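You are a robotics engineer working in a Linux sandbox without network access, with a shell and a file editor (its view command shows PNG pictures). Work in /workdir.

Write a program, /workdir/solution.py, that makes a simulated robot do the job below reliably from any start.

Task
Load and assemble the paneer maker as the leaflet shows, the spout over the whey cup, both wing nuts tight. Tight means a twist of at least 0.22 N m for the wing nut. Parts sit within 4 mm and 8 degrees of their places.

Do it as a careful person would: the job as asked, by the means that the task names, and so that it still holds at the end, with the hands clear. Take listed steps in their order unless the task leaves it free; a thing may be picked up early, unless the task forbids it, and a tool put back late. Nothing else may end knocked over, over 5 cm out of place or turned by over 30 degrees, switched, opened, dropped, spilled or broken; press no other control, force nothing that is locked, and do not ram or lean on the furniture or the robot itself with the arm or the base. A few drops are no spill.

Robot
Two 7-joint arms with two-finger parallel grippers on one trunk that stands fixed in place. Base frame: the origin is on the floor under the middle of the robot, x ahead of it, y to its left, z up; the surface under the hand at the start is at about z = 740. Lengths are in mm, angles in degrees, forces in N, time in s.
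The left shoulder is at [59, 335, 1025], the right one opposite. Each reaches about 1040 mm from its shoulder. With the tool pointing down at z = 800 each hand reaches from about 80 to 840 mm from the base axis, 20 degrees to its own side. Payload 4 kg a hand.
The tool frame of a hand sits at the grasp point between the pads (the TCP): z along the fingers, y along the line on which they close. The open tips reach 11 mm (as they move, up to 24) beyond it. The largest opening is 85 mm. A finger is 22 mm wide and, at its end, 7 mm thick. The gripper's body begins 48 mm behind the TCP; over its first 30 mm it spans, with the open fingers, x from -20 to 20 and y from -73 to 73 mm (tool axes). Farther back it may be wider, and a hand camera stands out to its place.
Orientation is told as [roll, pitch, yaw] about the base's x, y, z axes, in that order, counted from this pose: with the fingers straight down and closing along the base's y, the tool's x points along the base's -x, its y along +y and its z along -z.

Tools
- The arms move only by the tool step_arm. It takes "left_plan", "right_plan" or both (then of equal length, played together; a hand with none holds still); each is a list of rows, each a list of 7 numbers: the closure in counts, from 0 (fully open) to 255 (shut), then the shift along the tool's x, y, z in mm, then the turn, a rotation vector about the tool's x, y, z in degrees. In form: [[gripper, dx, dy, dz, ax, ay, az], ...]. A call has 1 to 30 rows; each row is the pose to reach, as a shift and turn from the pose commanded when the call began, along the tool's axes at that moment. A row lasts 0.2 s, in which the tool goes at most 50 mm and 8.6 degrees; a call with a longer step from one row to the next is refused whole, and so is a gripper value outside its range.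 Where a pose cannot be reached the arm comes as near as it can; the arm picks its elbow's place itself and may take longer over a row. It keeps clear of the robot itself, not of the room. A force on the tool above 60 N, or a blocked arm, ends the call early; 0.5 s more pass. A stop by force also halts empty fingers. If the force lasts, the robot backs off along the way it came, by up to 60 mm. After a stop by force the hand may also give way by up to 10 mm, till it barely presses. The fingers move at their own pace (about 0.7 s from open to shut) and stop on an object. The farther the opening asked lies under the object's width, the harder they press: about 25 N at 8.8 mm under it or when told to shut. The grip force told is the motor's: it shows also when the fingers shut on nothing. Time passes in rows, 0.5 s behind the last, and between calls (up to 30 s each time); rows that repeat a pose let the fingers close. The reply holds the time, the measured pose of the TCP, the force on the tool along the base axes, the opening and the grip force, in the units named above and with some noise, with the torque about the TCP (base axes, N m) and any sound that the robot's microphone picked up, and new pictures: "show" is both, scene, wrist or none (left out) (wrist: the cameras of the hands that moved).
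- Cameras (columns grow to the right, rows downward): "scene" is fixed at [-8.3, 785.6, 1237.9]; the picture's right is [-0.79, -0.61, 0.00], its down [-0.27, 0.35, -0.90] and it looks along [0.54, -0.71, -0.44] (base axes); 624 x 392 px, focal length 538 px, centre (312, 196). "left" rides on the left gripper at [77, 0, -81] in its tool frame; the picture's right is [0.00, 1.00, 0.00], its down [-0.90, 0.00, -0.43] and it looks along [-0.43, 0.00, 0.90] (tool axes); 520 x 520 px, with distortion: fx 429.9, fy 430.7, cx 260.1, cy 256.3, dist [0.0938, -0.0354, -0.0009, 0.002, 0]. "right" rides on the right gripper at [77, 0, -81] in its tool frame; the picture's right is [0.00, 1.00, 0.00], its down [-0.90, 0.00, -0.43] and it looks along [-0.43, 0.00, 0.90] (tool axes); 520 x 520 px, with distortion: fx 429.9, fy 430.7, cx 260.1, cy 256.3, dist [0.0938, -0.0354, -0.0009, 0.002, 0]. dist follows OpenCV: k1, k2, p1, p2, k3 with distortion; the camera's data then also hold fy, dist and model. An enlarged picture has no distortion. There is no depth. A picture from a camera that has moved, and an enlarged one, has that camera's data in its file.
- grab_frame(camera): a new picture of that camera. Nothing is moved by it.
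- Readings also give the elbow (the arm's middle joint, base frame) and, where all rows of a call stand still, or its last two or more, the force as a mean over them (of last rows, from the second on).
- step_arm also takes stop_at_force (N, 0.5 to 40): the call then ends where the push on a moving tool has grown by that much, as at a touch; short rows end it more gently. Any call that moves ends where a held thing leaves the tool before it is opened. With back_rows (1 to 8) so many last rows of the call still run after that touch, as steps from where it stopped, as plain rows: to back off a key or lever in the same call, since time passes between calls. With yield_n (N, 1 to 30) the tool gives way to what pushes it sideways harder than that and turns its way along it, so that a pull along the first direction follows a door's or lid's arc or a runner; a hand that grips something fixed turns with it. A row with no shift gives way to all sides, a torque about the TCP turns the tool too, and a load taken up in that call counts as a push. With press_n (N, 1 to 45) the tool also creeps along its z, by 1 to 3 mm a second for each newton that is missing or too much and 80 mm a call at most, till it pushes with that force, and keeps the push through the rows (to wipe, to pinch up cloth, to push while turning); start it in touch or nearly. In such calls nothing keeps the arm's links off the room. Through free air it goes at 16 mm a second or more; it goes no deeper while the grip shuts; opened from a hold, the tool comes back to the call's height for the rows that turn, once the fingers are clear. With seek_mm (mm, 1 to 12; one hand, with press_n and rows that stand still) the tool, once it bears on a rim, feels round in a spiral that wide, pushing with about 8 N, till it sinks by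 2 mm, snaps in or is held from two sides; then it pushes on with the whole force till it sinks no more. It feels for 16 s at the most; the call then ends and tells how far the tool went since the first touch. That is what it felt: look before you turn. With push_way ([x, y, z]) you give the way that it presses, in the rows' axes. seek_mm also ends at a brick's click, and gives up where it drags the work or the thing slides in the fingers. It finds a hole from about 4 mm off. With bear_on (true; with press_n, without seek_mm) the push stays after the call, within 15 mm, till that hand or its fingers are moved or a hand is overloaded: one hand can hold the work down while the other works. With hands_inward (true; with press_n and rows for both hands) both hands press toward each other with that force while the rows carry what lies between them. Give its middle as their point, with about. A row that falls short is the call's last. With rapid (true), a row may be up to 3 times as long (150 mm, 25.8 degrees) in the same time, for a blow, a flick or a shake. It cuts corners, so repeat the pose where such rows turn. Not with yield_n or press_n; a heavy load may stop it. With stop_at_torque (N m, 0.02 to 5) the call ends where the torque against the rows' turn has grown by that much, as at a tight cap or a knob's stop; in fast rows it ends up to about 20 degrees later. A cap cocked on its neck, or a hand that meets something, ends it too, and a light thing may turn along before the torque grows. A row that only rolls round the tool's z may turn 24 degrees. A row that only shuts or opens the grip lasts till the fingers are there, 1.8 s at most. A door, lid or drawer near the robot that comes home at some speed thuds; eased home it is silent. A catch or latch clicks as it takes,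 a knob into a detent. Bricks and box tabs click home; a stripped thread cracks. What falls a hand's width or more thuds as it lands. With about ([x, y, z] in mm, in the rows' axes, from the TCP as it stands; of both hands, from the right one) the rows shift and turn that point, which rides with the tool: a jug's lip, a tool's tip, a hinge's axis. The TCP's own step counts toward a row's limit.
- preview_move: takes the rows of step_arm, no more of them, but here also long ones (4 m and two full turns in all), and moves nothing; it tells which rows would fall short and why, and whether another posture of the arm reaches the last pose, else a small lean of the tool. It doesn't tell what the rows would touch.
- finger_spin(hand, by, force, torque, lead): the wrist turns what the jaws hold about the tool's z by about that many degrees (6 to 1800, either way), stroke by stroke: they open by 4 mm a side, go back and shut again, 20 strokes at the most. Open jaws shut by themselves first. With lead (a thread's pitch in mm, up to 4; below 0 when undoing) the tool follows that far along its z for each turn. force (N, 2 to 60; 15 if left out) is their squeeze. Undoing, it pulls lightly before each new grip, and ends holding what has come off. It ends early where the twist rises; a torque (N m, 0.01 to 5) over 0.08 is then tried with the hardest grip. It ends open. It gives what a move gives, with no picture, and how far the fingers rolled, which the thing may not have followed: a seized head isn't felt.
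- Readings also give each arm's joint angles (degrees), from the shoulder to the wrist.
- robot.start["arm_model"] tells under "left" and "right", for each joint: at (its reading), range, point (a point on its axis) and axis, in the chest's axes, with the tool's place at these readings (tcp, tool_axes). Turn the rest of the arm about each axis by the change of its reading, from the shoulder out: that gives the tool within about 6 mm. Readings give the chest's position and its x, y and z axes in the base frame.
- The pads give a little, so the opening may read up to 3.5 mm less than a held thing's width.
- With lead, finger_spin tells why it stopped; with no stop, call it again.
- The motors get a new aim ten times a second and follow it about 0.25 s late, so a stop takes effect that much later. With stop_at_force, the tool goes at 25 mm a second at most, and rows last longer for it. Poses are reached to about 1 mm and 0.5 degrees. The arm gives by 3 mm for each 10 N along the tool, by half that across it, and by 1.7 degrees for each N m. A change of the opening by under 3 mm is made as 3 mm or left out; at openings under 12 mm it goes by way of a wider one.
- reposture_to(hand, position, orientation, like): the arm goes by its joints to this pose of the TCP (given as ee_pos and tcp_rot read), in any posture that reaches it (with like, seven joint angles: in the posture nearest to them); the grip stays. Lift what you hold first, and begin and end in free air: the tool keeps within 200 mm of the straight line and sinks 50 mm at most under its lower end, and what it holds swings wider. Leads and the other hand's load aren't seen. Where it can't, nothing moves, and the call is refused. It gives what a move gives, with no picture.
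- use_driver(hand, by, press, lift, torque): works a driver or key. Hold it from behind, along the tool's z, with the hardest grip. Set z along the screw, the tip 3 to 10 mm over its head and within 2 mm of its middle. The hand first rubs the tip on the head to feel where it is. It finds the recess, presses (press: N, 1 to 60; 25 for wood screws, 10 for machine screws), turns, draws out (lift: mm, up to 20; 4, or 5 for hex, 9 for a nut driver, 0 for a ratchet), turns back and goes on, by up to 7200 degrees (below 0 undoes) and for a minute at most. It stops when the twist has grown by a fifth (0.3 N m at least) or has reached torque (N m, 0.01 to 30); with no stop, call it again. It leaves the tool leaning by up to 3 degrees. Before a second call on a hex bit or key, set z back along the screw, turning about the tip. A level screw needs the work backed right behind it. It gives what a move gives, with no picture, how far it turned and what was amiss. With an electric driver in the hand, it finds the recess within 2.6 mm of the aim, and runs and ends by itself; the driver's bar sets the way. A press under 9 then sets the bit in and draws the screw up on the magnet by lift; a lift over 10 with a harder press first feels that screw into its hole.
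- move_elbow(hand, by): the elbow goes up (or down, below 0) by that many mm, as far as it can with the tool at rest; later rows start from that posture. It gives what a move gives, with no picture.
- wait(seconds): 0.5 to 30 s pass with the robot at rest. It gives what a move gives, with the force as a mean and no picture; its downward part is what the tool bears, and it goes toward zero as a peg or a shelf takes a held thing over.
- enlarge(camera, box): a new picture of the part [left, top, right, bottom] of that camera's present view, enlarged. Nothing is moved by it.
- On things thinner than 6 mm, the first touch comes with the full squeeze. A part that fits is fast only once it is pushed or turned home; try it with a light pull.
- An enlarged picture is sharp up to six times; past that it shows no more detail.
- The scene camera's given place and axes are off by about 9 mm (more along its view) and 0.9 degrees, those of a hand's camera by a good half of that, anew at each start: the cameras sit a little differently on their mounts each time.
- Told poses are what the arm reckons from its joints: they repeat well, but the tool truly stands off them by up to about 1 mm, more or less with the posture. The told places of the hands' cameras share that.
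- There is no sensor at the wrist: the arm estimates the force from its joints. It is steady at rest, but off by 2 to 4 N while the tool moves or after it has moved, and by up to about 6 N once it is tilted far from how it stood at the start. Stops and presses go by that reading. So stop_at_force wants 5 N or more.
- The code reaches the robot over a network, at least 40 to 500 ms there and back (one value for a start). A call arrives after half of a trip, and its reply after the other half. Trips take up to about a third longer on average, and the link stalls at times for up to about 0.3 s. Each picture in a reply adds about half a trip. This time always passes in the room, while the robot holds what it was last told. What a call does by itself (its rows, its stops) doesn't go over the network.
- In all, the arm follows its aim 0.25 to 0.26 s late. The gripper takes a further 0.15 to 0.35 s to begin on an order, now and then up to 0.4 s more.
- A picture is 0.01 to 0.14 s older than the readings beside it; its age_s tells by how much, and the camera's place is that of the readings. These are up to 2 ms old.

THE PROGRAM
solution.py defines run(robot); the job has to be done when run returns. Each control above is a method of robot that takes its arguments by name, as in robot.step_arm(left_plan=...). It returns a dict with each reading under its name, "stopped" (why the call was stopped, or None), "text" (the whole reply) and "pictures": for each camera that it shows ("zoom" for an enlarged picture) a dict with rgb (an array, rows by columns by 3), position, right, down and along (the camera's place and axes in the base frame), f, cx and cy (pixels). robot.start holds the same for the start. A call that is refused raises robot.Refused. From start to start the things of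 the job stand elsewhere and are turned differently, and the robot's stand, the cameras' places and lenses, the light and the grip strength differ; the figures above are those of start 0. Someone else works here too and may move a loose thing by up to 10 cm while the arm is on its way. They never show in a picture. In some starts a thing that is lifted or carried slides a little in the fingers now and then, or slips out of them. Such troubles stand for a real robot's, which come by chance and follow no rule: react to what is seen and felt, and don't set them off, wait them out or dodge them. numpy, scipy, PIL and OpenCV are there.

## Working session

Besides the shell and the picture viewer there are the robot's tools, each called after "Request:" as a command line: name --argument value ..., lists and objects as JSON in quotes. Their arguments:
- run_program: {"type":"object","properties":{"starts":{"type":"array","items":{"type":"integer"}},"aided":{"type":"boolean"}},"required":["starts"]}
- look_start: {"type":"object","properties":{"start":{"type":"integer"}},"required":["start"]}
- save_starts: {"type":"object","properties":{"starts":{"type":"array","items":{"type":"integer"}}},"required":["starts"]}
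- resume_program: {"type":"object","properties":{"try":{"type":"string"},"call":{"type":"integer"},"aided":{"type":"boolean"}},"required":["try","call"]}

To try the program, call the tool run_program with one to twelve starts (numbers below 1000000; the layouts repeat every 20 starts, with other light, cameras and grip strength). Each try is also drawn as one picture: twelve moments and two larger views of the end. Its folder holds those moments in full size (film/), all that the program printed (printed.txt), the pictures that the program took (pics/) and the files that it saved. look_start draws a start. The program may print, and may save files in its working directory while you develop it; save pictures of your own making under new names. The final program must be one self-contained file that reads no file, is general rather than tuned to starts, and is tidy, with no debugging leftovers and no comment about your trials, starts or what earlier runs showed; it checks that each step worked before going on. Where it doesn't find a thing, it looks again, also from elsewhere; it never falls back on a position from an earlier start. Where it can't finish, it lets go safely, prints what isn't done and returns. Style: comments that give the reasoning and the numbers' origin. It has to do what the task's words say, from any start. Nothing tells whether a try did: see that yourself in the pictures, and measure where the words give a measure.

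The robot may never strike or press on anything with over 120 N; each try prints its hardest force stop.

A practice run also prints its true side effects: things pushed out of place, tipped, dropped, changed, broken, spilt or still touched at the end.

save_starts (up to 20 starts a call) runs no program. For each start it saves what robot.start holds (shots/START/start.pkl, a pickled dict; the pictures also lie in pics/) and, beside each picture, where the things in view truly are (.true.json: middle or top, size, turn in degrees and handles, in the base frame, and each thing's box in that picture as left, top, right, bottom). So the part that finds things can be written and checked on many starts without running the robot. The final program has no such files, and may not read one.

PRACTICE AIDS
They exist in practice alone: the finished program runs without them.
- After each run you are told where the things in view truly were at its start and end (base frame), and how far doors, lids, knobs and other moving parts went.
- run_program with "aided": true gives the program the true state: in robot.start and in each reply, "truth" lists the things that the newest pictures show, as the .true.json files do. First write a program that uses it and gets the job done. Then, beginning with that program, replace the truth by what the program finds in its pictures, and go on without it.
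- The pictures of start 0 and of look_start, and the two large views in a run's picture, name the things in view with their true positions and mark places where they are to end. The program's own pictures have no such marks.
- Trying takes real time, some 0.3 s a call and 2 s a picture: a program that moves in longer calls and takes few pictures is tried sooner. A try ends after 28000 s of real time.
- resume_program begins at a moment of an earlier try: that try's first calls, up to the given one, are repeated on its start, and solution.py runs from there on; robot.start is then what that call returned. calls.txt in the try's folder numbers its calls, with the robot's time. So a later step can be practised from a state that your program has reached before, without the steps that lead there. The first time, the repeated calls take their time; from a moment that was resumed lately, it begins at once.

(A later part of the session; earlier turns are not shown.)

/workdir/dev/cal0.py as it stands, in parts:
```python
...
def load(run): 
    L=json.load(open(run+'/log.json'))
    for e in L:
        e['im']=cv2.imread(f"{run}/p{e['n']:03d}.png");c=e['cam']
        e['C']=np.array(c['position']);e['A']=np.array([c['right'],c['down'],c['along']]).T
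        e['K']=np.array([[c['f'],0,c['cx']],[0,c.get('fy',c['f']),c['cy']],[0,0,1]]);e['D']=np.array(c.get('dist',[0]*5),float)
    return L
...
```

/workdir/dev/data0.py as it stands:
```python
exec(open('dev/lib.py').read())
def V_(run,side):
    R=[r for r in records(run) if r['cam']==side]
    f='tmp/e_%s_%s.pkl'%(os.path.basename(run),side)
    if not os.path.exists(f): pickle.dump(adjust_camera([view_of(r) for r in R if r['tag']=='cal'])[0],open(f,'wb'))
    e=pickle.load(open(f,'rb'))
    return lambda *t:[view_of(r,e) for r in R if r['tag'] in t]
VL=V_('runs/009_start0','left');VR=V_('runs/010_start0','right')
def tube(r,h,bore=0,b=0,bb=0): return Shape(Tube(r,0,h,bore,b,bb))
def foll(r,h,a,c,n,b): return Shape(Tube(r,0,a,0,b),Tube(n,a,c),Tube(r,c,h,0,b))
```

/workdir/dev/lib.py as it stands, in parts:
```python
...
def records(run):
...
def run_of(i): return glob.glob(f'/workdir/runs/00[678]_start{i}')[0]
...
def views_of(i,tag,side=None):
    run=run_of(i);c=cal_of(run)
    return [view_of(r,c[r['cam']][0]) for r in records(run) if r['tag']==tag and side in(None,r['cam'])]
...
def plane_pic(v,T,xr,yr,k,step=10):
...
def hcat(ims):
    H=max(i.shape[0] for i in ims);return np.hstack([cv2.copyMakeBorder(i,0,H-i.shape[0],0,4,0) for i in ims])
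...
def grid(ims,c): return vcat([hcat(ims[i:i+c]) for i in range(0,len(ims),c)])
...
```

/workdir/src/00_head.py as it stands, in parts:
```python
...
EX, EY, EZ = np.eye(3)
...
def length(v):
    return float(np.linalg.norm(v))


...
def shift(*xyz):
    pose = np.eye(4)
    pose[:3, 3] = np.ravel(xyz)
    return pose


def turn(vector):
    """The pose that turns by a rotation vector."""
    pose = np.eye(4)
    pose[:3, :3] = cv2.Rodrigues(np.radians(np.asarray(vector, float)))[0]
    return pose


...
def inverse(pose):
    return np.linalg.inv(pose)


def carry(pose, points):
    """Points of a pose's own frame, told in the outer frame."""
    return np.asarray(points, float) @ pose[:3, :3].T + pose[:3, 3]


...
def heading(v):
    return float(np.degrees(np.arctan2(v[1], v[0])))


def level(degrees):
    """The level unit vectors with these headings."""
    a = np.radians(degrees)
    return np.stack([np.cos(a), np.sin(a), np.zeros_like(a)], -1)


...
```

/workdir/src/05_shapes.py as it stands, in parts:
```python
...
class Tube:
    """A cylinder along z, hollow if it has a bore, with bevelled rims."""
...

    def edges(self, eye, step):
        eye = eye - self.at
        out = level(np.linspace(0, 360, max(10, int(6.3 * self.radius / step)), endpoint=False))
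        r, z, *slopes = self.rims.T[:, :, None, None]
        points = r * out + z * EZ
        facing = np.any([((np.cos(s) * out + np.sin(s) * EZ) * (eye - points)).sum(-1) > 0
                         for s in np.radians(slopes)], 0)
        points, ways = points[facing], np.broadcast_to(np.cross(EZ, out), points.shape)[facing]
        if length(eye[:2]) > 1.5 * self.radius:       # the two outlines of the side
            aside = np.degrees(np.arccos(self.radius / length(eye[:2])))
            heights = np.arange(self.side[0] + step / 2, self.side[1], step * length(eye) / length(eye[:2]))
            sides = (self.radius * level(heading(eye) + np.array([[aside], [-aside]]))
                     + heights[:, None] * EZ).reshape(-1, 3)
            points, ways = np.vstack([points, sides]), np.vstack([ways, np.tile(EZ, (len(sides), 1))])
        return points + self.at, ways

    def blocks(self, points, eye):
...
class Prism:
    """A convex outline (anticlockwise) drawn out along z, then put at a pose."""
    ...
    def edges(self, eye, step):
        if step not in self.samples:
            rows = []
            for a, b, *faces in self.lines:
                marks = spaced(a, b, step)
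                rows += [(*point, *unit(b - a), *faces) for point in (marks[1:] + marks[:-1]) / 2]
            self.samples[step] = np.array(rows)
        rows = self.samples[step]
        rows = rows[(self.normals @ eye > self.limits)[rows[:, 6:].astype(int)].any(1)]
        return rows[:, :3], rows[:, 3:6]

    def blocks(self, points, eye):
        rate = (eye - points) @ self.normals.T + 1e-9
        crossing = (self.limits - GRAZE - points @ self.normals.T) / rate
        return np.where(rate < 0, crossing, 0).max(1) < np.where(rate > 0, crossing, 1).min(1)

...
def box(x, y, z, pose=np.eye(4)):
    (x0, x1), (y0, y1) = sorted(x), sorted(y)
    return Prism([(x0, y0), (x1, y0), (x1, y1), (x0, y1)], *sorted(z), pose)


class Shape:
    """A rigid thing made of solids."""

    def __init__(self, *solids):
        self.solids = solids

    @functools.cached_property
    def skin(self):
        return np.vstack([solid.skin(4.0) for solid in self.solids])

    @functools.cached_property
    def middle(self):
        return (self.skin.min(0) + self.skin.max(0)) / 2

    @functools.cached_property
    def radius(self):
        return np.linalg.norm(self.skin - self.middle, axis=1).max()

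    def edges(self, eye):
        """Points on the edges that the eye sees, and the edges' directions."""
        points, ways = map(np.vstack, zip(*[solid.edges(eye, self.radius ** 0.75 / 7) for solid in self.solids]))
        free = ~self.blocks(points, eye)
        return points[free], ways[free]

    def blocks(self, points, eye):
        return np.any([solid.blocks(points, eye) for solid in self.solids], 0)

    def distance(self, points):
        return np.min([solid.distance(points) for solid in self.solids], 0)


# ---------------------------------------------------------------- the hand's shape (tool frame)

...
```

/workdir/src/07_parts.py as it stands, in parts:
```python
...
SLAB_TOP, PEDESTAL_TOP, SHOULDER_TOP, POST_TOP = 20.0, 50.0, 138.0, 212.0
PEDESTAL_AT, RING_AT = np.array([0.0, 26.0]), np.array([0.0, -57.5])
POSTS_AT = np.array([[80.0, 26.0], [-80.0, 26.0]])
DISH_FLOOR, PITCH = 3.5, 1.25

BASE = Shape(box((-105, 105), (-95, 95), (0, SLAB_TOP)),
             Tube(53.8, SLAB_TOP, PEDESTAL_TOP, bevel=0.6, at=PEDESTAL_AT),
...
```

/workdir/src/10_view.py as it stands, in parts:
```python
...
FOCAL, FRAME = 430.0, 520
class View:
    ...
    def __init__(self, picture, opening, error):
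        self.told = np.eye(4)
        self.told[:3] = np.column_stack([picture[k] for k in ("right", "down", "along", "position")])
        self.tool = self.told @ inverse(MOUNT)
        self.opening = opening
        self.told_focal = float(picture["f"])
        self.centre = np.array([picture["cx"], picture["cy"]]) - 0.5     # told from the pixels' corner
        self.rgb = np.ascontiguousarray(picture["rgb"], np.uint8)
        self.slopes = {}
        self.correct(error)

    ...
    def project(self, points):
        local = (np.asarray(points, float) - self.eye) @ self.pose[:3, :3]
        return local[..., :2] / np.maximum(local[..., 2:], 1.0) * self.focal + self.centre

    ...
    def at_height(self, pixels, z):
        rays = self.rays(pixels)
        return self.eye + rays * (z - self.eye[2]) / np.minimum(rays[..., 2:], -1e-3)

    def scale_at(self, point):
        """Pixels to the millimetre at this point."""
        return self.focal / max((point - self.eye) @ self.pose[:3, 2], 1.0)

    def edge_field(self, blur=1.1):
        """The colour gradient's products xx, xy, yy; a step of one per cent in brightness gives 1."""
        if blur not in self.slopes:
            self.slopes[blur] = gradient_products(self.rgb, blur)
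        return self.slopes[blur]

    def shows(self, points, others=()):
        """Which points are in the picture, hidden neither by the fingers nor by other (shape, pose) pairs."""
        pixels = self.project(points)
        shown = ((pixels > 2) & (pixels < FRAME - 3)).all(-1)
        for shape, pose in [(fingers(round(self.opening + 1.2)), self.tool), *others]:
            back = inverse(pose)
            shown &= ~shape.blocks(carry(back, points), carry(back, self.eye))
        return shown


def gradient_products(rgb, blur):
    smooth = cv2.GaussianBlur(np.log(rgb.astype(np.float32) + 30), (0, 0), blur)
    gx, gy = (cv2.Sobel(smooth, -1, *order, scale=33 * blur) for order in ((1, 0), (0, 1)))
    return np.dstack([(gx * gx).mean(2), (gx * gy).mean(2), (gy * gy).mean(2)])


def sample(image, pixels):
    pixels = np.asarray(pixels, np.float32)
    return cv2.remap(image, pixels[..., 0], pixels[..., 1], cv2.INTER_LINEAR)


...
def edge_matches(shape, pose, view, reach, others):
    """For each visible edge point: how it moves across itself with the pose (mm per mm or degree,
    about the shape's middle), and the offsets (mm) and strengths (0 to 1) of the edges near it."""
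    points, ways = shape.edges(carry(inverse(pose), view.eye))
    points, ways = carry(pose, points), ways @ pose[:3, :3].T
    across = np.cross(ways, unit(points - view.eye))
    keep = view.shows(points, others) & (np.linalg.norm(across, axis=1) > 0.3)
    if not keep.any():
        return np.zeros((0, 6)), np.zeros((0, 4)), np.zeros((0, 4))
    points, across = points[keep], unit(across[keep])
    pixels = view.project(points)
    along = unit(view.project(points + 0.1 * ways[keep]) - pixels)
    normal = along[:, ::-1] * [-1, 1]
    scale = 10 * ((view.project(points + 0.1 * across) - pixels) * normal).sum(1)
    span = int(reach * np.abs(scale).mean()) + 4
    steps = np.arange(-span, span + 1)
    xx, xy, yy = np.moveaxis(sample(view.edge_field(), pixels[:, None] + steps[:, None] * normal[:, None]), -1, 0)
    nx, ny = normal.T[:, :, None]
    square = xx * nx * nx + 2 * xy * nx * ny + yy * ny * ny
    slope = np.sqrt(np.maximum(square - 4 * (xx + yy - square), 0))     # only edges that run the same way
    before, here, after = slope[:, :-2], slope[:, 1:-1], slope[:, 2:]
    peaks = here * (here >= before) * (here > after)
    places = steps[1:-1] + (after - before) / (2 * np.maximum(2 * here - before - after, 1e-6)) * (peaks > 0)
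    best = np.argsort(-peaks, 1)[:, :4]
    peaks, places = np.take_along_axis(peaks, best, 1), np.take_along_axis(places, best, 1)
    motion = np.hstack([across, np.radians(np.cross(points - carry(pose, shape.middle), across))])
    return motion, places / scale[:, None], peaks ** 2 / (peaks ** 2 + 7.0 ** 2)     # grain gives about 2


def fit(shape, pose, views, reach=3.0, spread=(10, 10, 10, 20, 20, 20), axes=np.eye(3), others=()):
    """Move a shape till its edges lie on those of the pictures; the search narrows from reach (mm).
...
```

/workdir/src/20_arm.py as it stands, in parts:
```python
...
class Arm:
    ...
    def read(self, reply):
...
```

View /workdir/tmp/a.png

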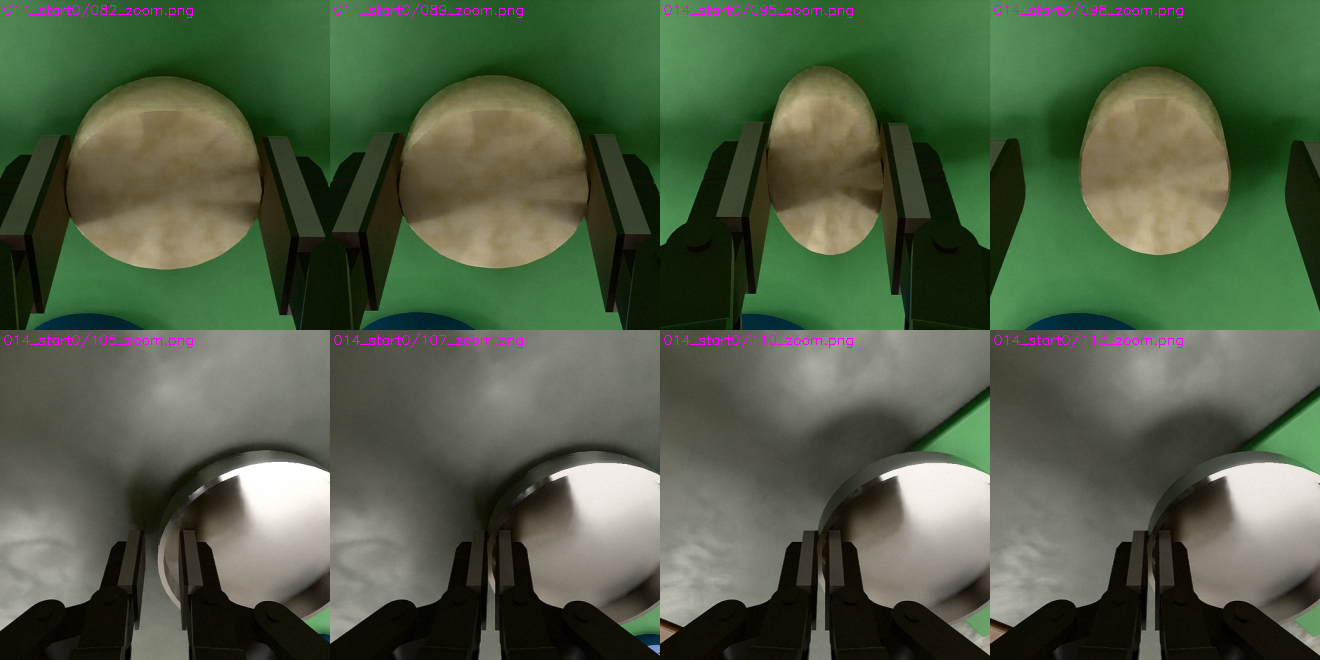

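```bash
cd /workdir
cat > tmp/a.py <<'E'
exec(open('dev/lib.py').read())
out={}
for i in range(20):
    L=[]
    src=[r['truth'] or [] for r in records(run_of(i))]+[json.load(open(f))['things'] for f in glob.glob(f'shots/{i}/pics/*.true.json')]
    for T in src:
        for t in T:
            if not any(u['name']==t['name'] and length(np.subtract(u.get('centre',[0]*3),t.get('centre',[0]*3)))<12 for u in L): L.append(t)
    out[i]=L
    print(i,len(L),[(t['name'][:6],t['centre'],t['size'],t['yaw']) for t in L if 'board' in t['name']],[(t['tilt'],t['centre'][2]) for t in L if 'nut' in t['name']])
pickle.dump(out,open('tmp/truth_all.pkl','wb'))
print({t['name'] for L in out.values() for t in L})
print([t for L in out.values() for t in L if 'leaf' in t['name']][:4])
ims=[cv2.resize(v.rgb[:,:,::-1],(250,250),interpolation=cv2.INTER_AREA) for i in(3,6,12) for v in views_of(i,'survey')]
cv2.imwrite('tmp/a.png',grid(ims,8))
E
time python3 tmp/a.py
```

```text
0 16 [] []
1 16 [] []
2 16 [] []
3 18 [] [(0, 750.0), (90, 758.0)]
4 16 [] []
5 16 [] []
6 16 [] []
7 16 [] []
8 16 [] []
9 16 [] []
10 16 [] []
11 16 [] []
12 16 [] []
13 16 [] []
14 16 [] []
15 16 [] []
16 16 [] []
17 16 [] []
18 16 [] []
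19 16 [] []
{'thick washer', 'drain disc', 'cheese hoop', 'drip dish', 'wing nut', 'follower', 'whey cup', 'paneer maker base', 'press spring', 'cake of curd', 'press bar', 'spring seat'}
[]
real	0m1.143s
user	0m0.963s
sys	0m0.196s
```

View /workdir/tmp/a.png

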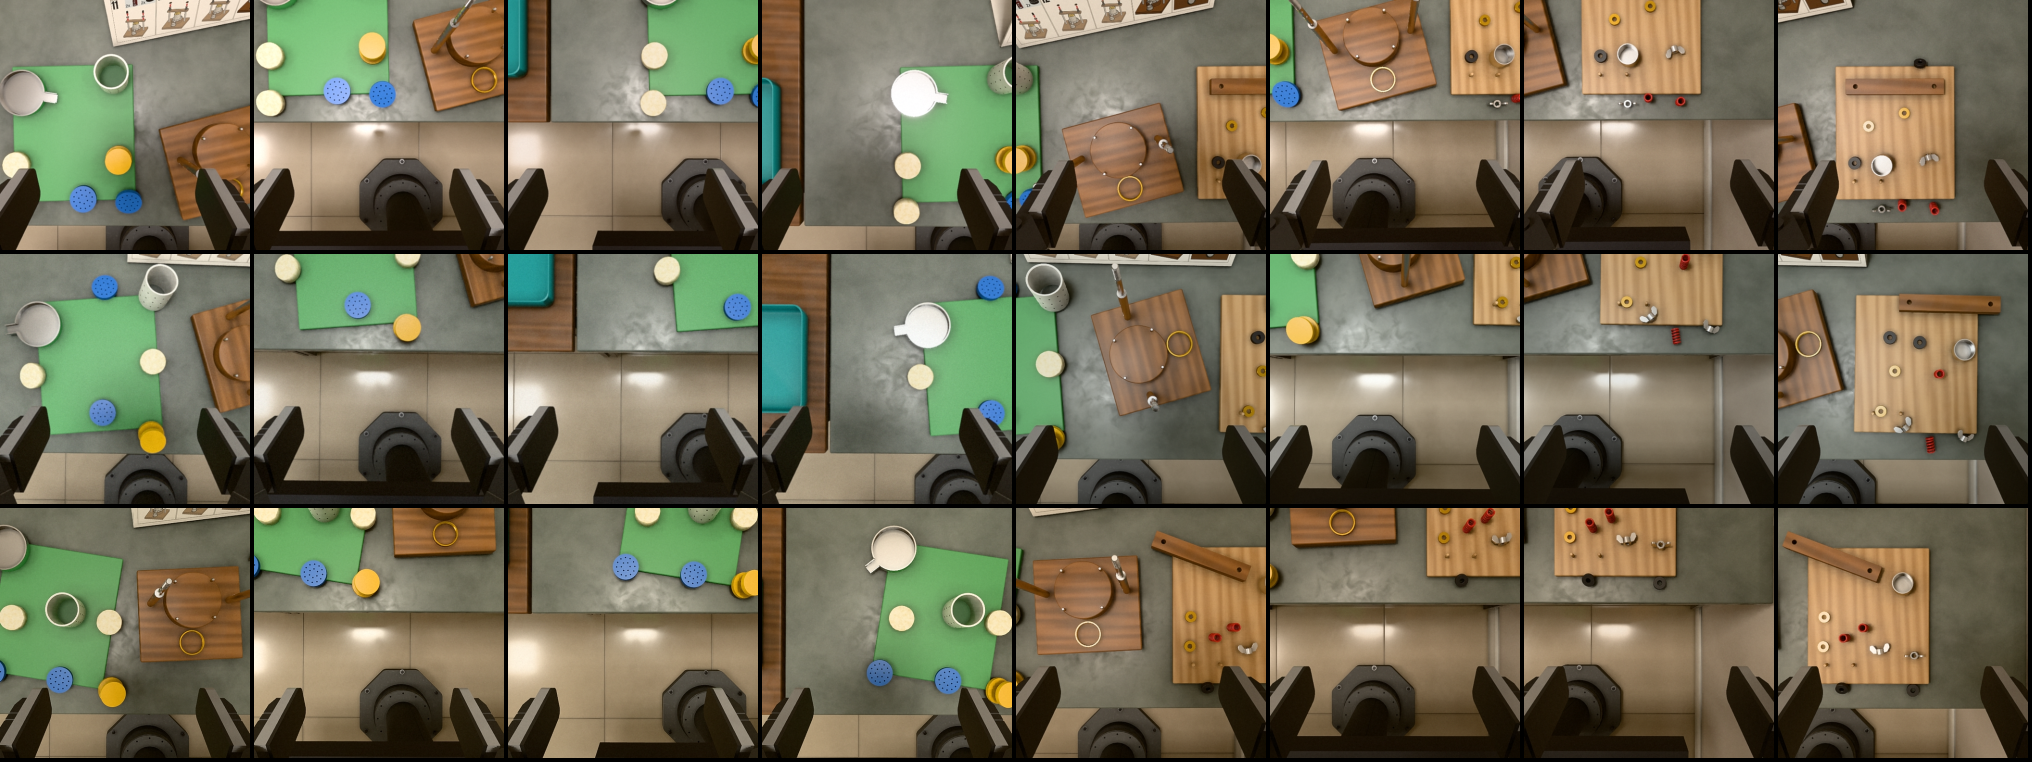

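```bash
cd /workdir && cat > tmp/a.py <<'E'
exec(open('dev/lib.py').read())
def bx(x,y): return Shape(box((-x,x),(-y,y),(0,10)))
for i,side,T,p in((0,'left',shift(471,327,740)@turn(2*EZ),dict(x=140,y=125)),(0,'right',shift(470,-270,740),dict(x=135,y=120))):
    V=views_of(i,'survey',side)
    r=[]
    for x in range(p['x']-10,p['x']+11,5):
        for y in range(p['y']-10,p['y']+11,5):
            U,s=fit(bx(x,y),T,V,25,(30,30,1,.01,.01,5));U,s=fit(bx(x,y),U,V,4,(30,30,1,.01,.01,5));r.append((s,x,y,U))
    r.sort(key=lambda r:-r[0]);print([(round(a[0],2),a[1],a[2]) for a in r[:4]],r[0][3][:3,3],heading(r[0][3][:,0]))
U=r[0][3]
exec(open('dev/data0.py').read())
V=VR('board');U,s=fit(bx(*r[0][1:3]),U,V,4);print(s,U[:3,3])
cv2.imwrite('tmp/a.png',hcat([plane_pic(v,U@shift(0,0,10),(-145,-60),(-30,130),4) for v in V]))
for y in(20,80):
  for h in (12,14,16):
    P,s=max([fit(Shape(Tube(3.4,-h,0,0,1.2)),U@shift(x,y+d,24),V+VR('nut','cup'),4,(5,5,5,.01,.01,.01)) for x in(-105,-100,-95) for d in(-5,0,5)],key=lambda r:r[1]);print(h,s,(inverse(U)@P)[:3,3])
E
time python3 tmp/a.py
```

```text
[(0.43, 140, 125), (0.4, 140, 130), (0.39, 140, 115), (0.39, 140, 120)] [471.75 326.23 738.73] 1.7911890473040992
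[(0.51, 140, 125), (0.47, 140, 130), (0.46, 145, 125), (0.46, 135, 125)] [ 468.01 -260.65  738.05] 0.010750418089163513
0.5717973811046534 [ 468.64 -259.83  737.17]
12 0.0725690720461376 [-98.11  23.97  24.35]
14 0.07375392838215825 [-98.12  24.02  24.16]
16 0.07095978174970607 [-98.12  24.04  24.78]
12 0.26082092174109933 [-100.23   84.9    23.34]
14 0.24642096902233201 [-100.22   84.91   23.29]
16 0.2401333488054396 [-100.23   84.93   23.34]
real	0m14.671s
user	0m14.208s
sys	0m0.326s
```

View /workdir/tmp/a.png

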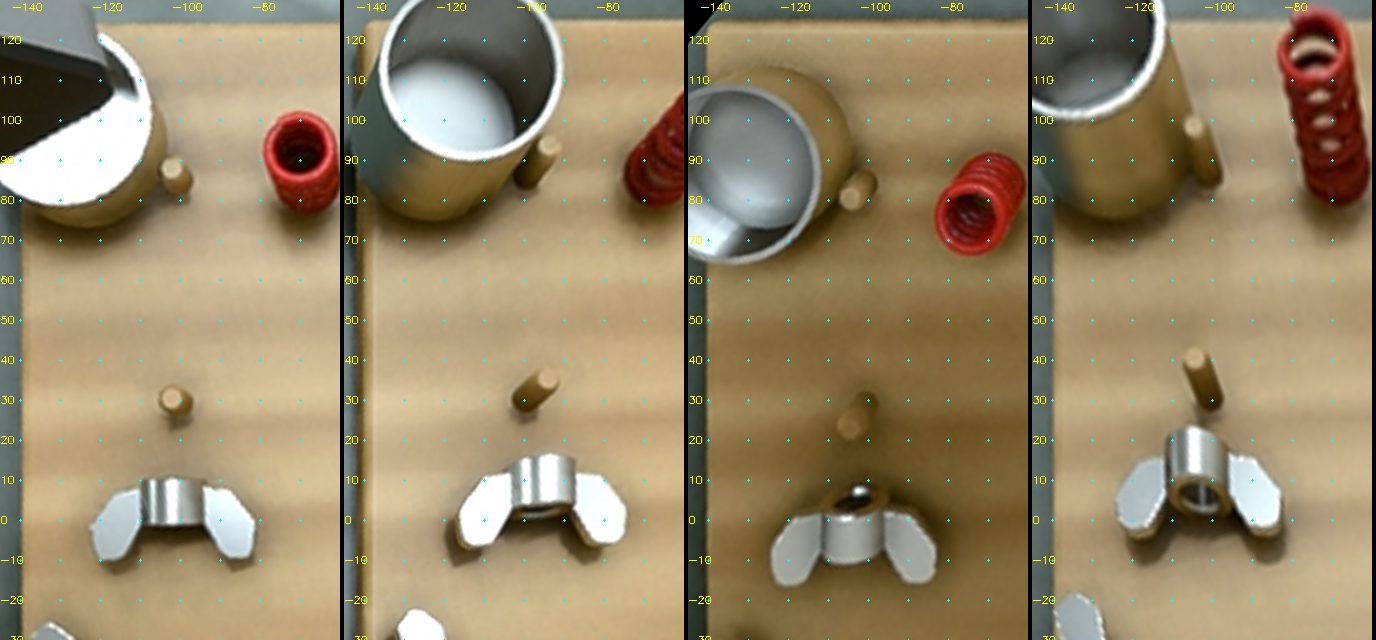

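```bash
cd /workdir && python3 - <<'E'
s=open('src/07_parts.py').read()
s=s[:s.index("BASE = Shape")]
s+='''TABLE, BOARD_TOP = 740.0, 750.0
POST_TIP = Shape(Tube(4, -27, 0, bevel=1))
WING = np.array([(7.3, 3), (14, 3.8), (19.8, 11.5), (19.3, 17.6), (17.2, 19.7), (12.6, 19.4), (7.3, 11)])


def leaning(*rings):
    """Orientations of a round part: for each (tilt, count), so many directions of that tilt."""
    return [turn(tilt * way) for tilt, count in rings for way in level(np.arange(count) * 360 / count)]


def headed(headings, first=np.eye(4)):
    return [turn(a * EZ) @ first for a in headings]


class Kind:
    """A kind of thing: its shape, how many there are, its colour and the ways in which it may lie."""

    def __init__(self, name, count, colour, rests, *solids, is_round=True):
        self.name, self.count, self.colour, self.rests, self.is_round = name, count, colour, rests, is_round
        self.shape = Shape(*solids, outline_only=colour == "red")


BASE = Kind("base", 1, "wood", headed(range(0, 360, 5)),
            box((-105, 105), (-95, 95), (0, SLAB_TOP)),
            Tube(53.8, SLAB_TOP, PEDESTAL_TOP, bevel=0.6, at=PEDESTAL_AT),
            Tube(25.5, SLAB_TOP, SLAB_TOP + 6, bore=22.6, at=RING_AT),
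            *[Tube(2.6, PEDESTAL_TOP, PEDESTAL_TOP + 8.5, at=PEDESTAL_AT + 49.8 * level(a)[:2])
              for a in (45, 135, 225, 315)],
            *[Tube(7, SLAB_TOP, SHOULDER_TOP, at=at) for at in POSTS_AT],
            *[Tube(4, SHOULDER_TOP, POST_TOP, bevel=1, at=at) for at in POSTS_AT], is_round=False)
CURD_BOARD = Kind("curd board", 1, "green", headed(range(-24, 25, 3)),
                  box((-140, 140), (-125, 125), (0, 10)), is_round=False)
SPRING_BOARD = Kind("spring board", 1, "wood", CURD_BOARD.rests, *CURD_BOARD.shape.solids,
                    *[Tube(3.3, 10, 22, at=(-100, y)) for y in (30, 85)], is_round=False)
CUP = Kind("whey cup", 1, "steel", leaning((0, 1), (18, 8), (90, 24), (180, 1)),
           Tube(20.5, 0, 24.5, bore=18.9), Tube(18.9, 0, 2))
DISH = Kind("drip dish", 1, "steel",
            [pose for first in leaning((0, 1), (12, 4)) for pose in headed(range(0, 360, 12), first)],
            Tube(46, 0, 15.5, bore=43.4), Tube(43.4, 0, DISH_FLOOR), box((-8, 8), (-68, -45), (0, DISH_FLOOR)),
            box((-9.8, -8), (-68, -45), (0, 11)), box((8, 9.8), (-68, -45), (0, 11)), is_round=False)
DISC = Kind("drain disc", 2, "blue", leaning((0, 1), (18, 8), (40, 12)), Tube(27, 0, 8))
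CAKE = Kind("cake of curd", 2, "white", leaning((0, 1), (18, 8), (40, 12), (90, 13)), Tube(25.8, 0, 15.5))
HOOP = Kind("cheese hoop", 1, "white", leaning((0, 1), (10, 6), (20, 12), (90, 25)),
            Tube(31, 0, 62, bore=27.9, bore_bevel=0.9))
FOLLOWER = Kind("follower", 1, "yellow", leaning((0, 1), (10, 6), (20, 12), (90, 24), (180, 1)),
                Tube(27, 0, 8, bevel=0.6), Tube(13, 8, 26), Tube(25, 26, 36, bevel=0.6))
BAR = Kind("press bar", 1, "wood", headed(range(0, 180, 4)) + headed(range(0, 180, 4), turn(90 * EX)),
           box((-100, 100), (-16, 16), (0, 14)), *[Tube(4.7, 0, 14, at=(x, 0)) for x in (-80, 80)], is_round=False)
SEAT = Kind("spring seat", 2, "black", leaning((0, 1), (25, 8), (42, 12), (60, 16), (90, 9)),
            Tube(13, 0, 8, bore=4.6, bore_bevel=0.8))
SPRING = Kind("press spring", 2, "red", leaning((0, 1), (25, 6), (65, 12), (90, 15)), Tube(9, 0, 30, bevel=1))
WASHER = Kind("thick washer", 2, "brass", SEAT.rests, Tube(11.5, 0, 5, bore=4.6, bore_bevel=0.5))
NUT = Kind("wing nut", 2, "steel", headed(range(0, 180, 12)) + headed(range(0, 360, 12), turn(90 * EX)),
           Tube(7.7, 0, 11.5, bore=4.2, bore_bevel=0.8),
           *[Prism(WING, -1.8, 1.8, turn(a * EZ) @ turn(90 * EX)) for a in (0, 180)], is_round=False)
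FIXTURES = [BASE, CURD_BOARD, SPRING_BOARD]
PARTS = [DISH, BAR, HOOP, FOLLOWER, DISC, CAKE, CUP, SPRING, SEAT, WASHER, NUT]


class Thing:
    """A thing of some kind at a pose."""

    def __init__(self, kind, pose, score=0.0):
        self.kind, self.shape, self.pose, self.score = kind, kind.shape, pose, score

    @property
    def middle(self):
        return carry(self.pose, self.shape.middle)

    @property
    def skin(self):
        return carry(self.pose, self.shape.skin)

    def distance(self, points):
        return self.shape.distance(carry(inverse(self.pose), points))
'''
open('src/07_parts.py','w').write(s)

s=open('src/05_shapes.py').read()
s=s.replace("""    def edges(self, eye, step):
        eye = eye - self.at""","""    def edges(self, eye, step, outline_only):
        eye = eye - self.at""")
s=s.replace("""        facing = np.any([((np.cos(s) * out + np.sin(s) * EZ) * (eye - points)).sum(-1) > 0
                         for s in np.radians(slopes)], 0)
""","""        one, other = (((np.cos(s) * out + np.sin(s) * EZ) * (eye - points)).sum(-1) > 0 for s in np.radians(slopes))
        facing = one ^ other if outline_only else one | other
""")
s=s.replace("""    def edges(self, eye, step):
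        if step not""","""    def edges(self, eye, step, outline_only):
        if step not""")
s=s.replace("""        rows = rows[(self.normals @ eye > self.limits)[rows[:, 6:].astype(int)].any(1)]
""","""        one, other = (self.normals @ eye > self.limits)[rows[:, 6:].astype(int)].T
        rows = rows[one ^ other if outline_only else one | other]
""")
s=s.replace("""    def __init__(self, *solids):
        self.solids = solids
""","""    def __init__(self, *solids, outline_only=False):
        self.solids, self.outline_only = solids, outline_only
""")
s=s.replace("""    def edges(self, eye):
""","""    @functools.cached_property
    def step(self):
        \"\"\"The spacing of edge points: 1 mm on a washer, 6 mm on the base.\"\"\"
        return self.radius ** 0.75 / 7

    def edges(self, eye):
""").replace("solid.edges(eye, self.radius ** 0.75 / 7)","solid.edges(eye, self.step, self.outline_only)")
open('src/05_shapes.py','w').write(s)

s=open('src/10_view.py').read()
s=s.replace("        self.slopes = {}\n","        self.fields = {}\n")
a=s.index("    def edge_field");b=s.index("    def shows")
s=s[:a]+'''    @functools.cached_property
    def tints(self):
        """Logarithms of red to green, of blue to green and of the brightness to the picture's median."""
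        r, g, b = np.moveaxis(np.log(cv2.GaussianBlur(self.rgb.astype(np.float32), (0, 0), 0.8) + 8), -1, 0)
        return np.dstack([r - g, b - g, g - np.median(g[:340])])

    def edge_field(self, shape):
        """The colour gradient's products xx, xy, yy; a step of one per cent in brightness gives 1.
        A spring is all edges, so it is matched by the outline round its red coils."""
        if shape.outline_only not in self.fields:
            picture = self.red_hulls() if shape.outline_only else self.rgb
            smooth = cv2.GaussianBlur(np.log(picture.astype(np.float32) + 30), (0, 0), 1.1)
            gx, gy = (cv2.Sobel(smooth, -1, *order, scale=36) for order in ((1, 0), (0, 1)))
            self.fields[shape.outline_only] = np.dstack([(gx * gx).mean(2), (gx * gy).mean(2), (gy * gy).mean(2)])
        return self.fields[shape.outline_only]

    def red_hulls(self):
        red = (COLOURS["red"](*np.moveaxis(self.tints, -1, 0)) > 0.5).astype(np.uint8)
        gap = int(self.focal / 110) | 1       # bridges the gaps between the coils
        red = cv2.morphologyEx(red, cv2.MORPH_CLOSE, np.ones((gap, gap), np.uint8))
        hulls = np.zeros_like(self.rgb)
        for contour in cv2.findContours(red, cv2.RETR_EXTERNAL, cv2.CHAIN_APPROX_SIMPLE)[0]:
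            cv2.fillConvexPoly(hulls, cv2.convexHull(contour), (20, 20, 20))
        return hulls

'''+s[b:]
a=s.index("def gradient_products");b=s.index("def sample")
s=s[:a]+'''def ramp(x, zero, one):
    return np.clip((x - zero) / (one - zero), 0, 1)


# How well tints suit a colour, from 0 to 1. The bounds are wide, as the cameras' casts differ.
COLOURS = dict(
    red=lambda r, b, light: ramp(r + 0.6 * b, 0.45, 0.75),
    green=lambda r, b, light: ramp(r, -0.1, -0.25) * ramp(b, -0.1, -0.25),
    blue=lambda r, b, light: ramp(b, 0.08, 0.2),
    yellow=lambda r, b, light: ramp(b, -0.25, -0.5) * ramp(r, -0.05, 0.05),
    brass=lambda r, b, light: np.maximum(ramp(b + r, -0.2, -0.45), ramp(light, 0.3, 0.5)) * ramp(r, -0.1, 0),
    wood=lambda r, b, light: ramp(r, 0.05, 0.2),
    white=lambda r, b, light: ramp(b, -0.55, -0.35) * ramp(b, 0.2, 0.1) * ramp(light, -0.3, 0.1),
    black=lambda r, b, light: ramp(light, 0.1, -0.25),
    steel=lambda r, b, light: ramp(b, -0.6, -0.3) * ramp(b, 0.25, 0.15) * ramp(np.abs(r), 0.35, 0.2))


'''+s[b:]
s=s.replace("view.edge_field()","view.edge_field(shape)")
open('src/10_view.py','w').write(s)
E
cat > src/15_search.py <<'E'


# ---------------------------------------------------------------- finding things in a picture

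def direction_maps(view, shape, cell):
    """For eight directions, how strong an edge there is in or beside each cell of the picture."""
    xx, xy, yy = np.moveaxis(view.edge_field(shape), -1, 0)
    strength = (xx + yy) / (xx + yy + 12.0 ** 2)
    angle = np.arctan2(2 * xy, xx - yy)
    window = np.ones((cell + cell // 2 | 1,) * 2, np.uint8)
    maps = np.array([cv2.dilate(strength * ramp(np.cos(angle - k * np.pi / 4), 0.5, 0.9), window)
                     [cell // 2::cell, cell // 2::cell] for k in range(8)])
    return maps - 0.8 * maps.mean(0)       # clutter has edges in all directions, and proves nothing


def search(kind, view, count, allowed, floor=TABLE + 7):
    """The likeliest poses of a kind, by sliding the edges of each of its resting poses over the picture.
    allowed tells for places on the floor whether the thing can be there."""
    shape = kind.shape
    scale = view.scale_at(view.at_height(view.centre * 0 + FRAME / 2, floor))
    cell = max(1, round(shape.step * scale))
    maps = direction_maps(view, shape, cell)
    size = maps.shape[1]
    maps = np.pad(maps, ((0, 0), (size, size), (size, size)))
    pixels = np.dstack(np.meshgrid(*[np.arange(size) * cell + cell // 2] * 2))
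    suits = cv2.resize(COLOURS[kind.colour](*np.moveaxis(view.tints, -1, 0)), (size, size), interpolation=cv2.INTER_AREA)
    suits = ramp(cv2.GaussianBlur(suits, (0, 0), 0.45 * shape.radius * scale / cell), 0.02, 0.15)
    suits *= allowed(view.at_height(pixels, floor))
    heights = [floor - carry(rest, shape.skin - shape.middle)[:, 2].min() for rest in kind.rests]

    def resting(index, pixel):
        return shift(view.at_height(pixel, heights[index])) @ kind.rests[index] @ shift(-shape.middle)

    # A thing looks different across a wide picture, so each tile of some 17 degrees gets its own edges.
    best, which = np.zeros((size, size), np.float32), np.zeros((size, size), int)
    cuts = np.linspace(0, size, int(np.ceil(FRAME / view.focal / 0.3)) + 1).astype(int)
    for (top, bottom), (left, right) in itertools.product(itertools.pairwise(cuts), repeat=2):
        tile = np.s_[top:bottom, left:right]
        if suits[tile].max() < 0.5:
            continue
        centre = np.average(pixels[tile].reshape(-1, 2), 0, suits[tile].ravel())
        for index in range(len(kind.rests)):
            pose = resting(index, centre)
            points, ways = shape.edges(carry(inverse(pose), view.eye))
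            some = np.linspace(0, len(points) - 1, 56).astype(int)
            start, end = (view.project(carry(pose, p[some])) for p in (points, points + 0.1 * ways))
            directions = np.round(np.arctan2(*(end - start).T[::-1]) * 8 / np.pi + 4).astype(int) % 8
            offsets = np.round((start - centre) / cell).clip(-size, size).astype(int) + size
            score = sum(maps[k, top + y:bottom + y, left + x:right + x]
                        for k, (x, y) in zip(directions.tolist(), offsets.tolist())) / len(some)
            which[tile][score > best[tile]] = index
            best[tile] = np.maximum(best[tile], score)
    best *= suits
    found = []
    while len(found) < count and best.max() > 0.12:
        row, column = np.unravel_index(best.argmax(), best.shape)
        found.append(Thing(kind, resting(which[row, column], pixels[row, column]), float(best.max())))
        cv2.circle(best, (int(column), int(row)), int(0.6 * shape.radius * scale / cell), 0, -1)
    return found
E
cat > tmp/a.py <<'E'
exec(open('dev/lib.py').read())
cv2.setNumThreads(1)
TR=pickle.load(open('tmp/truth_all.pkl','rb'))
def one(i):
    out=[];tm={}
    for j,v in enumerate(views_of(i,'survey')):
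        for K in FIXTURES+PARTS:
            t=time.time()
            F=search(K,v,K.count+2,lambda p:(p[...,0]>280))
            tm[K.name]=tm.get(K.name,0)+time.time()-t
            out+=[(j,K.name,f.pose,f.score) for f in F]
    if i<2: print({k:round(x,1) for k,x in tm.items()})
    return out
import multiprocessing as mp
with mp.get_context('fork').Pool(2) as p: R=p.map(one,range(20),1)
pickle.dump(R,open('tmp/cands.pkl','wb'))
E
export OMP_NUM_THREADS=1 OPENBLAS_NUM_THREADS=1; time python3 tmp/a.py
```

```text
Still running in the background as job /tmp/bash_jobs.1000/f112c3f28615 (pid 2786).
```

```bash
cd /workdir && cat /tmp/bash_jobs.1000/f112c3f28615/std*; cat > tmp/b.py <<'E'
exec(open('dev/lib.py').read())
TR=pickle.load(open('tmp/truth_all.pkl','rb'));R=pickle.load(open('tmp/cands.pkl','rb'))
for K in [BASE]+PARTS:
    tp=[];fp=[]
    for i in range(20):
        C=[(Thing(K,p).middle,s) for j,n,p,s in R[i] if n==K.name]
        X=[np.array(t['centre']) for t in TR[i] if t['name'].endswith(K.name)]
        tp+=[(round(max([s for m,s in C if length(m-x)<18]+[0]),2),i) for x in X]
        fp+=[(round(max([s for m,s in C if all(length(m-x)>25 for x in X)]+[0]),2),i)]
    print(K.name,'TP',sorted(tp)[:5],np.median([t[0] for t in tp]),'FP',sorted(fp)[-4:])
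E
python3 tmp/b.py
```

```text
real	11m36.017s
user	22m24.783s
sys	0m11.681s
{'base': 17.8, 'curd board': 0.3, 'spring board': 1.2, 'drip dish': 20.6, 'press bar': 6.0, 'cheese hoop': 3.3, 'follower': 4.7, 'drain disc': 0.4, 'cake of curd': 2.3, 'whey cup': 3.6, 'press spring': 1.3, 'spring seat': 4.7, 'thick washer': 4.1, 'wing nut': 5.2}
{'base': 19.8, 'curd board': 0.3, 'spring board': 1.3, 'drip dish': 20.7, 'press bar': 6.3, 'cheese hoop': 3.4, 'follower': 4.6, 'drain disc': 0.3, 'cake of curd': 2.3, 'whey cup': 3.3, 'press spring': 1.1, 'spring seat': 4.8, 'thick washer': 4.3, 'wing nut': 5.1}
base TP [(0.34, 10), (0.35, 1), (0.35, 6), (0.35, 7), (0.35, 14)] 0.375 FP [(0.27, 8), (0.28, 0), (0.28, 9), (0.31, 1)]
drip dish TP [(0.47, 14), (0.5, 2), (0.54, 3), (0.54, 9), (0.55, 0)] 0.57 FP [(0.4, 0), (0.4, 16), (0.41, 6), (0.41, 19)]
press bar TP [(0.41, 16), (0.43, 13), (0.44, 14), (0.46, 10), (0.5, 3)] 0.54 FP [(0.54, 14), (0.55, 16), (0.57, 11), (0.6, 1)]
cheese hoop TP [(0.6, 4), (0.64, 18), (0.65, 0), (0.65, 6), (0.65, 7)] 0.675 FP [(0.56, 15), (0.58, 0), (0.58, 5), (0.59, 16)]
follower TP [(0.65, 14), (0.66, 2), (0.66, 4), (0.66, 6), (0.66, 10)] 0.675 FP [(0.68, 0), (0.68, 16), (0.69, 12), (0.7, 14)]
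drain disc TP [(0.66, 2), (0.66, 7), (0.67, 1), (0.67, 4), (0.67, 14)] 0.69 FP [(0.44, 1), (0.47, 2), (0.56, 11), (0.61, 17)]
cake of curd TP [(0.62, 2), (0.66, 17), (0.68, 7), (0.68, 11), (0.69, 2)] 0.725 FP [(0.72, 5), (0.72, 13), (0.72, 19), (0.73, 12)]
whey cup TP [(0, 1), (0.53, 14), (0.57, 7), (0.59, 4), (0.61, 2)] 0.63 FP [(0.64, 13), (0.65, 4), (0.65, 9), (0.65, 16)]
press spring TP [(0.46, 2), (0.48, 5), (0.51, 1), (0.52, 2), (0.52, 12)] 0.585 FP [(0, 16), (0, 17), (0, 18), (0, 19)]
spring seat TP [(0, 0), (0, 2), (0, 3), (0, 4), (0, 5)] 0.53 FP [(0.66, 4), (0.66, 16), (0.67, 9), (0.68, 17)]
thick washer TP [(0, 7), (0, 14), (0.62, 4), (0.63, 2), (0.64, 2)] 0.69 FP [(0.67, 6), (0.68, 9), (0.7, 8), (0.71, 0)]
wing nut TP [(0.4, 3), (0.41, 3)] 0.405 FP [(0.45, 11), (0.45, 14), (0.5, 0), (0.53, 18)]
```

```bash
cd /workdir && cat >> src/15_search.py <<'E'


def covered_tints(thing, view, others=()):
    """The tints of the pixels that a thing covers."""
    middle, radius = thing.middle, thing.shape.radius
    grid = np.dstack(np.meshgrid(*[np.linspace(-1, 1, 30)] * 2)).reshape(-1, 2)
    pixels = view.project(middle) + grid * radius * view.scale_at(middle)
    rays, distance = view.rays(pixels), length(middle - view.eye)
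    back = inverse(thing.pose)
    hit = thing.shape.blocks(carry(back, view.eye + rays * (distance + 2 * radius)), carry(back, view.eye))
    hit &= view.shows(view.eye + rays * distance, others)
    return sample(view.tints, pixels[None])[0][hit]
E
cat > tmp/b.py <<'E'
exec(open('dev/lib.py').read())
cv2.setNumThreads(1)
TR=pickle.load(open('tmp/truth_all.pkl','rb'));R=pickle.load(open('tmp/cands.pkl','rb'))
KS={k.name:k for k in FIXTURES+PARTS}
def one(i):
    V=views_of(i,'survey');out=[]
    for j,n,p,s in R[i]:
        K=KS[n]
        if s<.3: continue
        v=V[j];T,f=fit(K.shape,p,[v],2*K.shape.step,(10,10,4)+((15,15,15) if K in PARTS else (.1,.1,10)))
        t=Thing(K,T);X=[np.array(u['centre']) for u in TR[i] if u['name'].endswith(n)]
        d=min([length(t.middle-x) for x in X]+[999])
        near=min(TR[i],key=lambda u:length(t.middle-u['centre']))
        out.append(dict(i=i,j=j,n=n,T=T,s=s,f=f,d=d,near=near['name'] if length(t.middle-near['centre'])<35 else '-',tint=covered_tints(t,v),vis=v.shows(t.skin).mean()))
    return out
import multiprocessing as mp
with mp.get_context('fork').Pool(2) as p: O=sum(p.map(one,range(20),1),[])
pickle.dump(O,open('tmp/cands2.pkl','wb'))
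for n,K in KS.items():
    P=[o for o in O if o['n']==n and o['d']<15 and o['vis']>.95]
    F=[o for o in O if o['n']==n and o['d']>25 and o['vis']>.8]
    q=lambda x:np.percentile(x,[0,5,50,95,100],axis=0).T.round(2).tolist()
    c=lambda o:COLOURS[K.colour](*o['tint'].T).mean()
    if P: print(n,len(P),'fit',q([o['f'] for o in P]),'col',q([c(o) for o in P]),'\n    tints',q([np.median(o['tint'],0) for o in P]))
    F.sort(key=lambda o:-o['f'])
    print('    FP',[(round(o['f'],2),round(float(c(o)),1),o['near'][-5:]) for o in F if c(o)>.3][:9])
E
export OMP_NUM_THREADS=1 OPENBLAS_NUM_THREADS=1; time python3 tmp/b.py
```

```text
base 15 fit [0.33, 0.41, 0.5, 0.57, 0.59] col [0.74, 0.82, 0.96, 0.97, 0.98] 
    tints [[0.17, 0.19, 0.26, 0.33, 0.34], [-0.46, -0.46, -0.28, -0.21, -0.19], [-0.52, -0.45, -0.12, -0.03, -0.01]]
    FP []
    FP [(0.58, 0.8, '-'), (0.56, 0.8, ' curd'), (0.55, 0.8, ' curd'), (0.52, 0.7, ' curd'), (0.52, 0.8, ' curd'), (0.51, 0.8, '-'), (0.5, 0.8, ' curd'), (0.49, 0.8, ' curd'), (0.49, 0.8, '-')]
    FP [(0.74, 0.9, '-'), (0.73, 1.0, '-'), (0.69, 0.9, 'asher'), (0.68, 0.9, 'pring'), (0.67, 0.9, 'pring'), (0.67, 1.0, '-'), (0.67, 1.0, 'asher'), (0.66, 0.9, 'asher'), (0.62, 0.9, 'pring')]
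drip dish 32 fit [0.33, 0.37, 0.46, 0.55, 0.58] col [0.89, 0.92, 0.97, 1.0, 1.0] 
    tints [[-0.03, -0.02, 0.03, 0.06, 0.1], [-0.12, -0.11, -0.06, -0.0, 0.02], [0.08, 0.14, 0.4, 0.66, 0.73]]
    FP [(0.38, 0.9, ' dish'), (0.29, 1.0, ' hoop'), (0.26, 0.7, ' hoop'), (0.26, 1.0, '-'), (0.25, 1.0, '-'), (0.25, 0.8, '-'), (0.25, 1.0, '-'), (0.24, 0.8, '-'), (0.24, 1.0, ' dish')]
press bar 28 fit [0.49, 0.55, 0.8, 0.88, 0.89] col [0.61, 0.96, 1.0, 1.0, 1.0] 
    tints [[0.14, 0.22, 0.32, 0.42, 0.45], [-0.76, -0.72, -0.42, -0.24, -0.16], [-0.42, -0.33, -0.13, 0.14, 0.17]]
    FP [(0.72, 1.0, 'asher'), (0.72, 1.0, '-'), (0.71, 1.0, '-'), (0.71, 1.0, '-'), (0.71, 1.0, '-'), (0.7, 0.6, '-'), (0.7, 1.0, '-'), (0.7, 1.0, '-'), (0.7, 0.4, '-')]
cheese hoop 42 fit [0.42, 0.47, 0.6, 0.73, 0.77] col [0.29, 0.47, 0.69, 0.87, 0.92] 
    tints [[-0.14, -0.11, -0.06, 0.01, 0.1], [-0.27, -0.26, -0.17, -0.09, -0.08], [-0.32, -0.16, 0.09, 0.32, 0.41]]
    FP [(0.74, 1.0, '-'), (0.7, 0.4, 'pring'), (0.69, 0.3, '-'), (0.69, 1.0, '-'), (0.68, 0.5, '-'), (0.68, 0.8, '-'), (0.67, 0.7, '-'), (0.67, 1.0, '-'), (0.67, 0.9, '-')]
follower 61 fit [0.31, 0.4, 0.66, 0.76, 0.81] col [0.26, 0.77, 0.97, 1.0, 1.0] 
    tints [[0.0, 0.07, 0.19, 0.26, 0.29], [-2.34, -1.52, -0.66, -0.45, -0.29], [0.13, 0.23, 0.35, 0.5, 0.58]]
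    FP [(0.85, 0.6, '-'), (0.83, 0.4, '-'), (0.81, 0.3, '-'), (0.77, 1.0, '-'), (0.68, 1.0, '-'), (0.63, 0.5, '-'), (0.6, 0.6, '-'), (0.57, 0.9, '-'), (0.54, 0.9, '-')]
drain disc 96 fit [0.59, 0.71, 0.84, 0.91, 0.93] col [0.91, 0.96, 0.99, 1.0, 1.0] 
    tints [[-1.18, -0.99, -0.46, -0.23, -0.16], [0.21, 0.31, 0.43, 0.54, 0.57], [-0.36, -0.24, -0.04, 0.17, 0.2]]
    FP [(0.64, 1.0, '-'), (0.59, 0.7, '-'), (0.57, 1.0, '-'), (0.56, 0.7, '-'), (0.54, 0.9, '-'), (0.54, 0.7, '-'), (0.51, 0.7, '-'), (0.51, 0.7, '-'), (0.45, 0.9, '-')]
cake of curd 97 fit [0.59, 0.63, 0.76, 0.96, 0.97] col [0.84, 0.9, 0.98, 1.0, 1.0] 
    tints [[-0.0, -0.0, 0.03, 0.07, 0.09], [-0.26, -0.23, -0.16, -0.07, -0.0], [0.31, 0.38, 0.51, 0.66, 0.75]]
    FP [(0.98, 0.8, '-'), (0.97, 0.5, '-'), (0.97, 0.7, '-'), (0.96, 0.7, '-'), (0.96, 0.8, '-'), (0.95, 0.4, '-'), (0.95, 0.7, '-'), (0.92, 0.5, '-'), (0.87, 0.3, 'lower')]
whey cup 44 fit [0.32, 0.46, 0.56, 0.63, 0.64] col [0.77, 0.79, 0.93, 1.0, 1.0] 
    tints [[-0.06, -0.04, 0.03, 0.1, 0.11], [-0.16, -0.13, -0.06, -0.0, 0.02], [-0.24, -0.14, 0.25, 0.75, 0.85]]
    FP [(0.83, 0.5, '-'), (0.81, 0.9, '-'), (0.8, 0.3, '-'), (0.8, 0.3, '-'), (0.8, 0.5, '-'), (0.79, 0.5, '-'), (0.79, 1.0, '-'), (0.79, 1.0, '-'), (0.78, 0.6, '-')]
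press spring 111 fit [0.33, 0.52, 0.72, 0.9, 0.93] col [0.59, 0.7, 0.92, 0.98, 1.0] 
    tints [[0.8, 1.04, 1.24, 1.35, 1.41], [-0.64, -0.58, -0.36, -0.2, -0.16], [-1.6, -1.52, -1.22, -0.95, -0.67]]
    FP []
spring seat 30 fit [0.47, 0.52, 0.63, 0.71, 0.73] col [0.53, 0.71, 1.0, 1.0, 1.0] 
    tints [[-0.07, -0.05, 0.06, 0.18, 0.23], [-0.38, -0.34, -0.11, -0.01, 0.02], [-1.3, -1.27, -0.77, -0.11, -0.07]]
    FP [(0.88, 1.0, '-'), (0.88, 1.0, '-'), (0.88, 1.0, '-'), (0.87, 1.0, '-'), (0.87, 1.0, '-'), (0.87, 1.0, '-'), (0.87, 1.0, '-'), (0.87, 1.0, '-'), (0.87, 1.0, '-')]
thick washer 101 fit [0.51, 0.58, 0.71, 0.86, 0.88] col [0.17, 0.75, 1.0, 1.0, 1.0] 
    tints [[0.01, 0.05, 0.26, 0.34, 0.35], [-1.92, -1.83, -1.47, -0.15, -0.11], [-0.2, -0.13, 0.13, 0.72, 0.83]]
    FP [(0.88, 0.5, '-'), (0.86, 0.4, '-'), (0.86, 0.8, '-'), (0.86, 0.4, '-'), (0.85, 1.0, '-'), (0.83, 0.5, '-'), (0.82, 0.8, '-'), (0.82, 1.0, '-'), (0.82, 1.0, '-')]
wing nut 5 fit [0.46, 0.47, 0.5, 0.54, 0.54] col [0.97, 0.97, 1.0, 1.0, 1.0] 
    tints [[0.01, 0.02, 0.07, 0.09, 0.09], [-0.14, -0.13, -0.1, -0.03, -0.02], [-0.3, -0.23, 0.24, 0.36, 0.39]]
    FP [(0.68, 1.0, '-'), (0.67, 1.0, '-'), (0.67, 1.0, '-'), (0.67, 1.0, '-'), (0.67, 1.0, '-'), (0.65, 1.0, '-'), (0.65, 1.0, '-'), (0.65, 1.0, '-'), (0.65, 1.0, '-')]
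real	0m33.236s
user	1m3.463s
sys	0m0.541s
```

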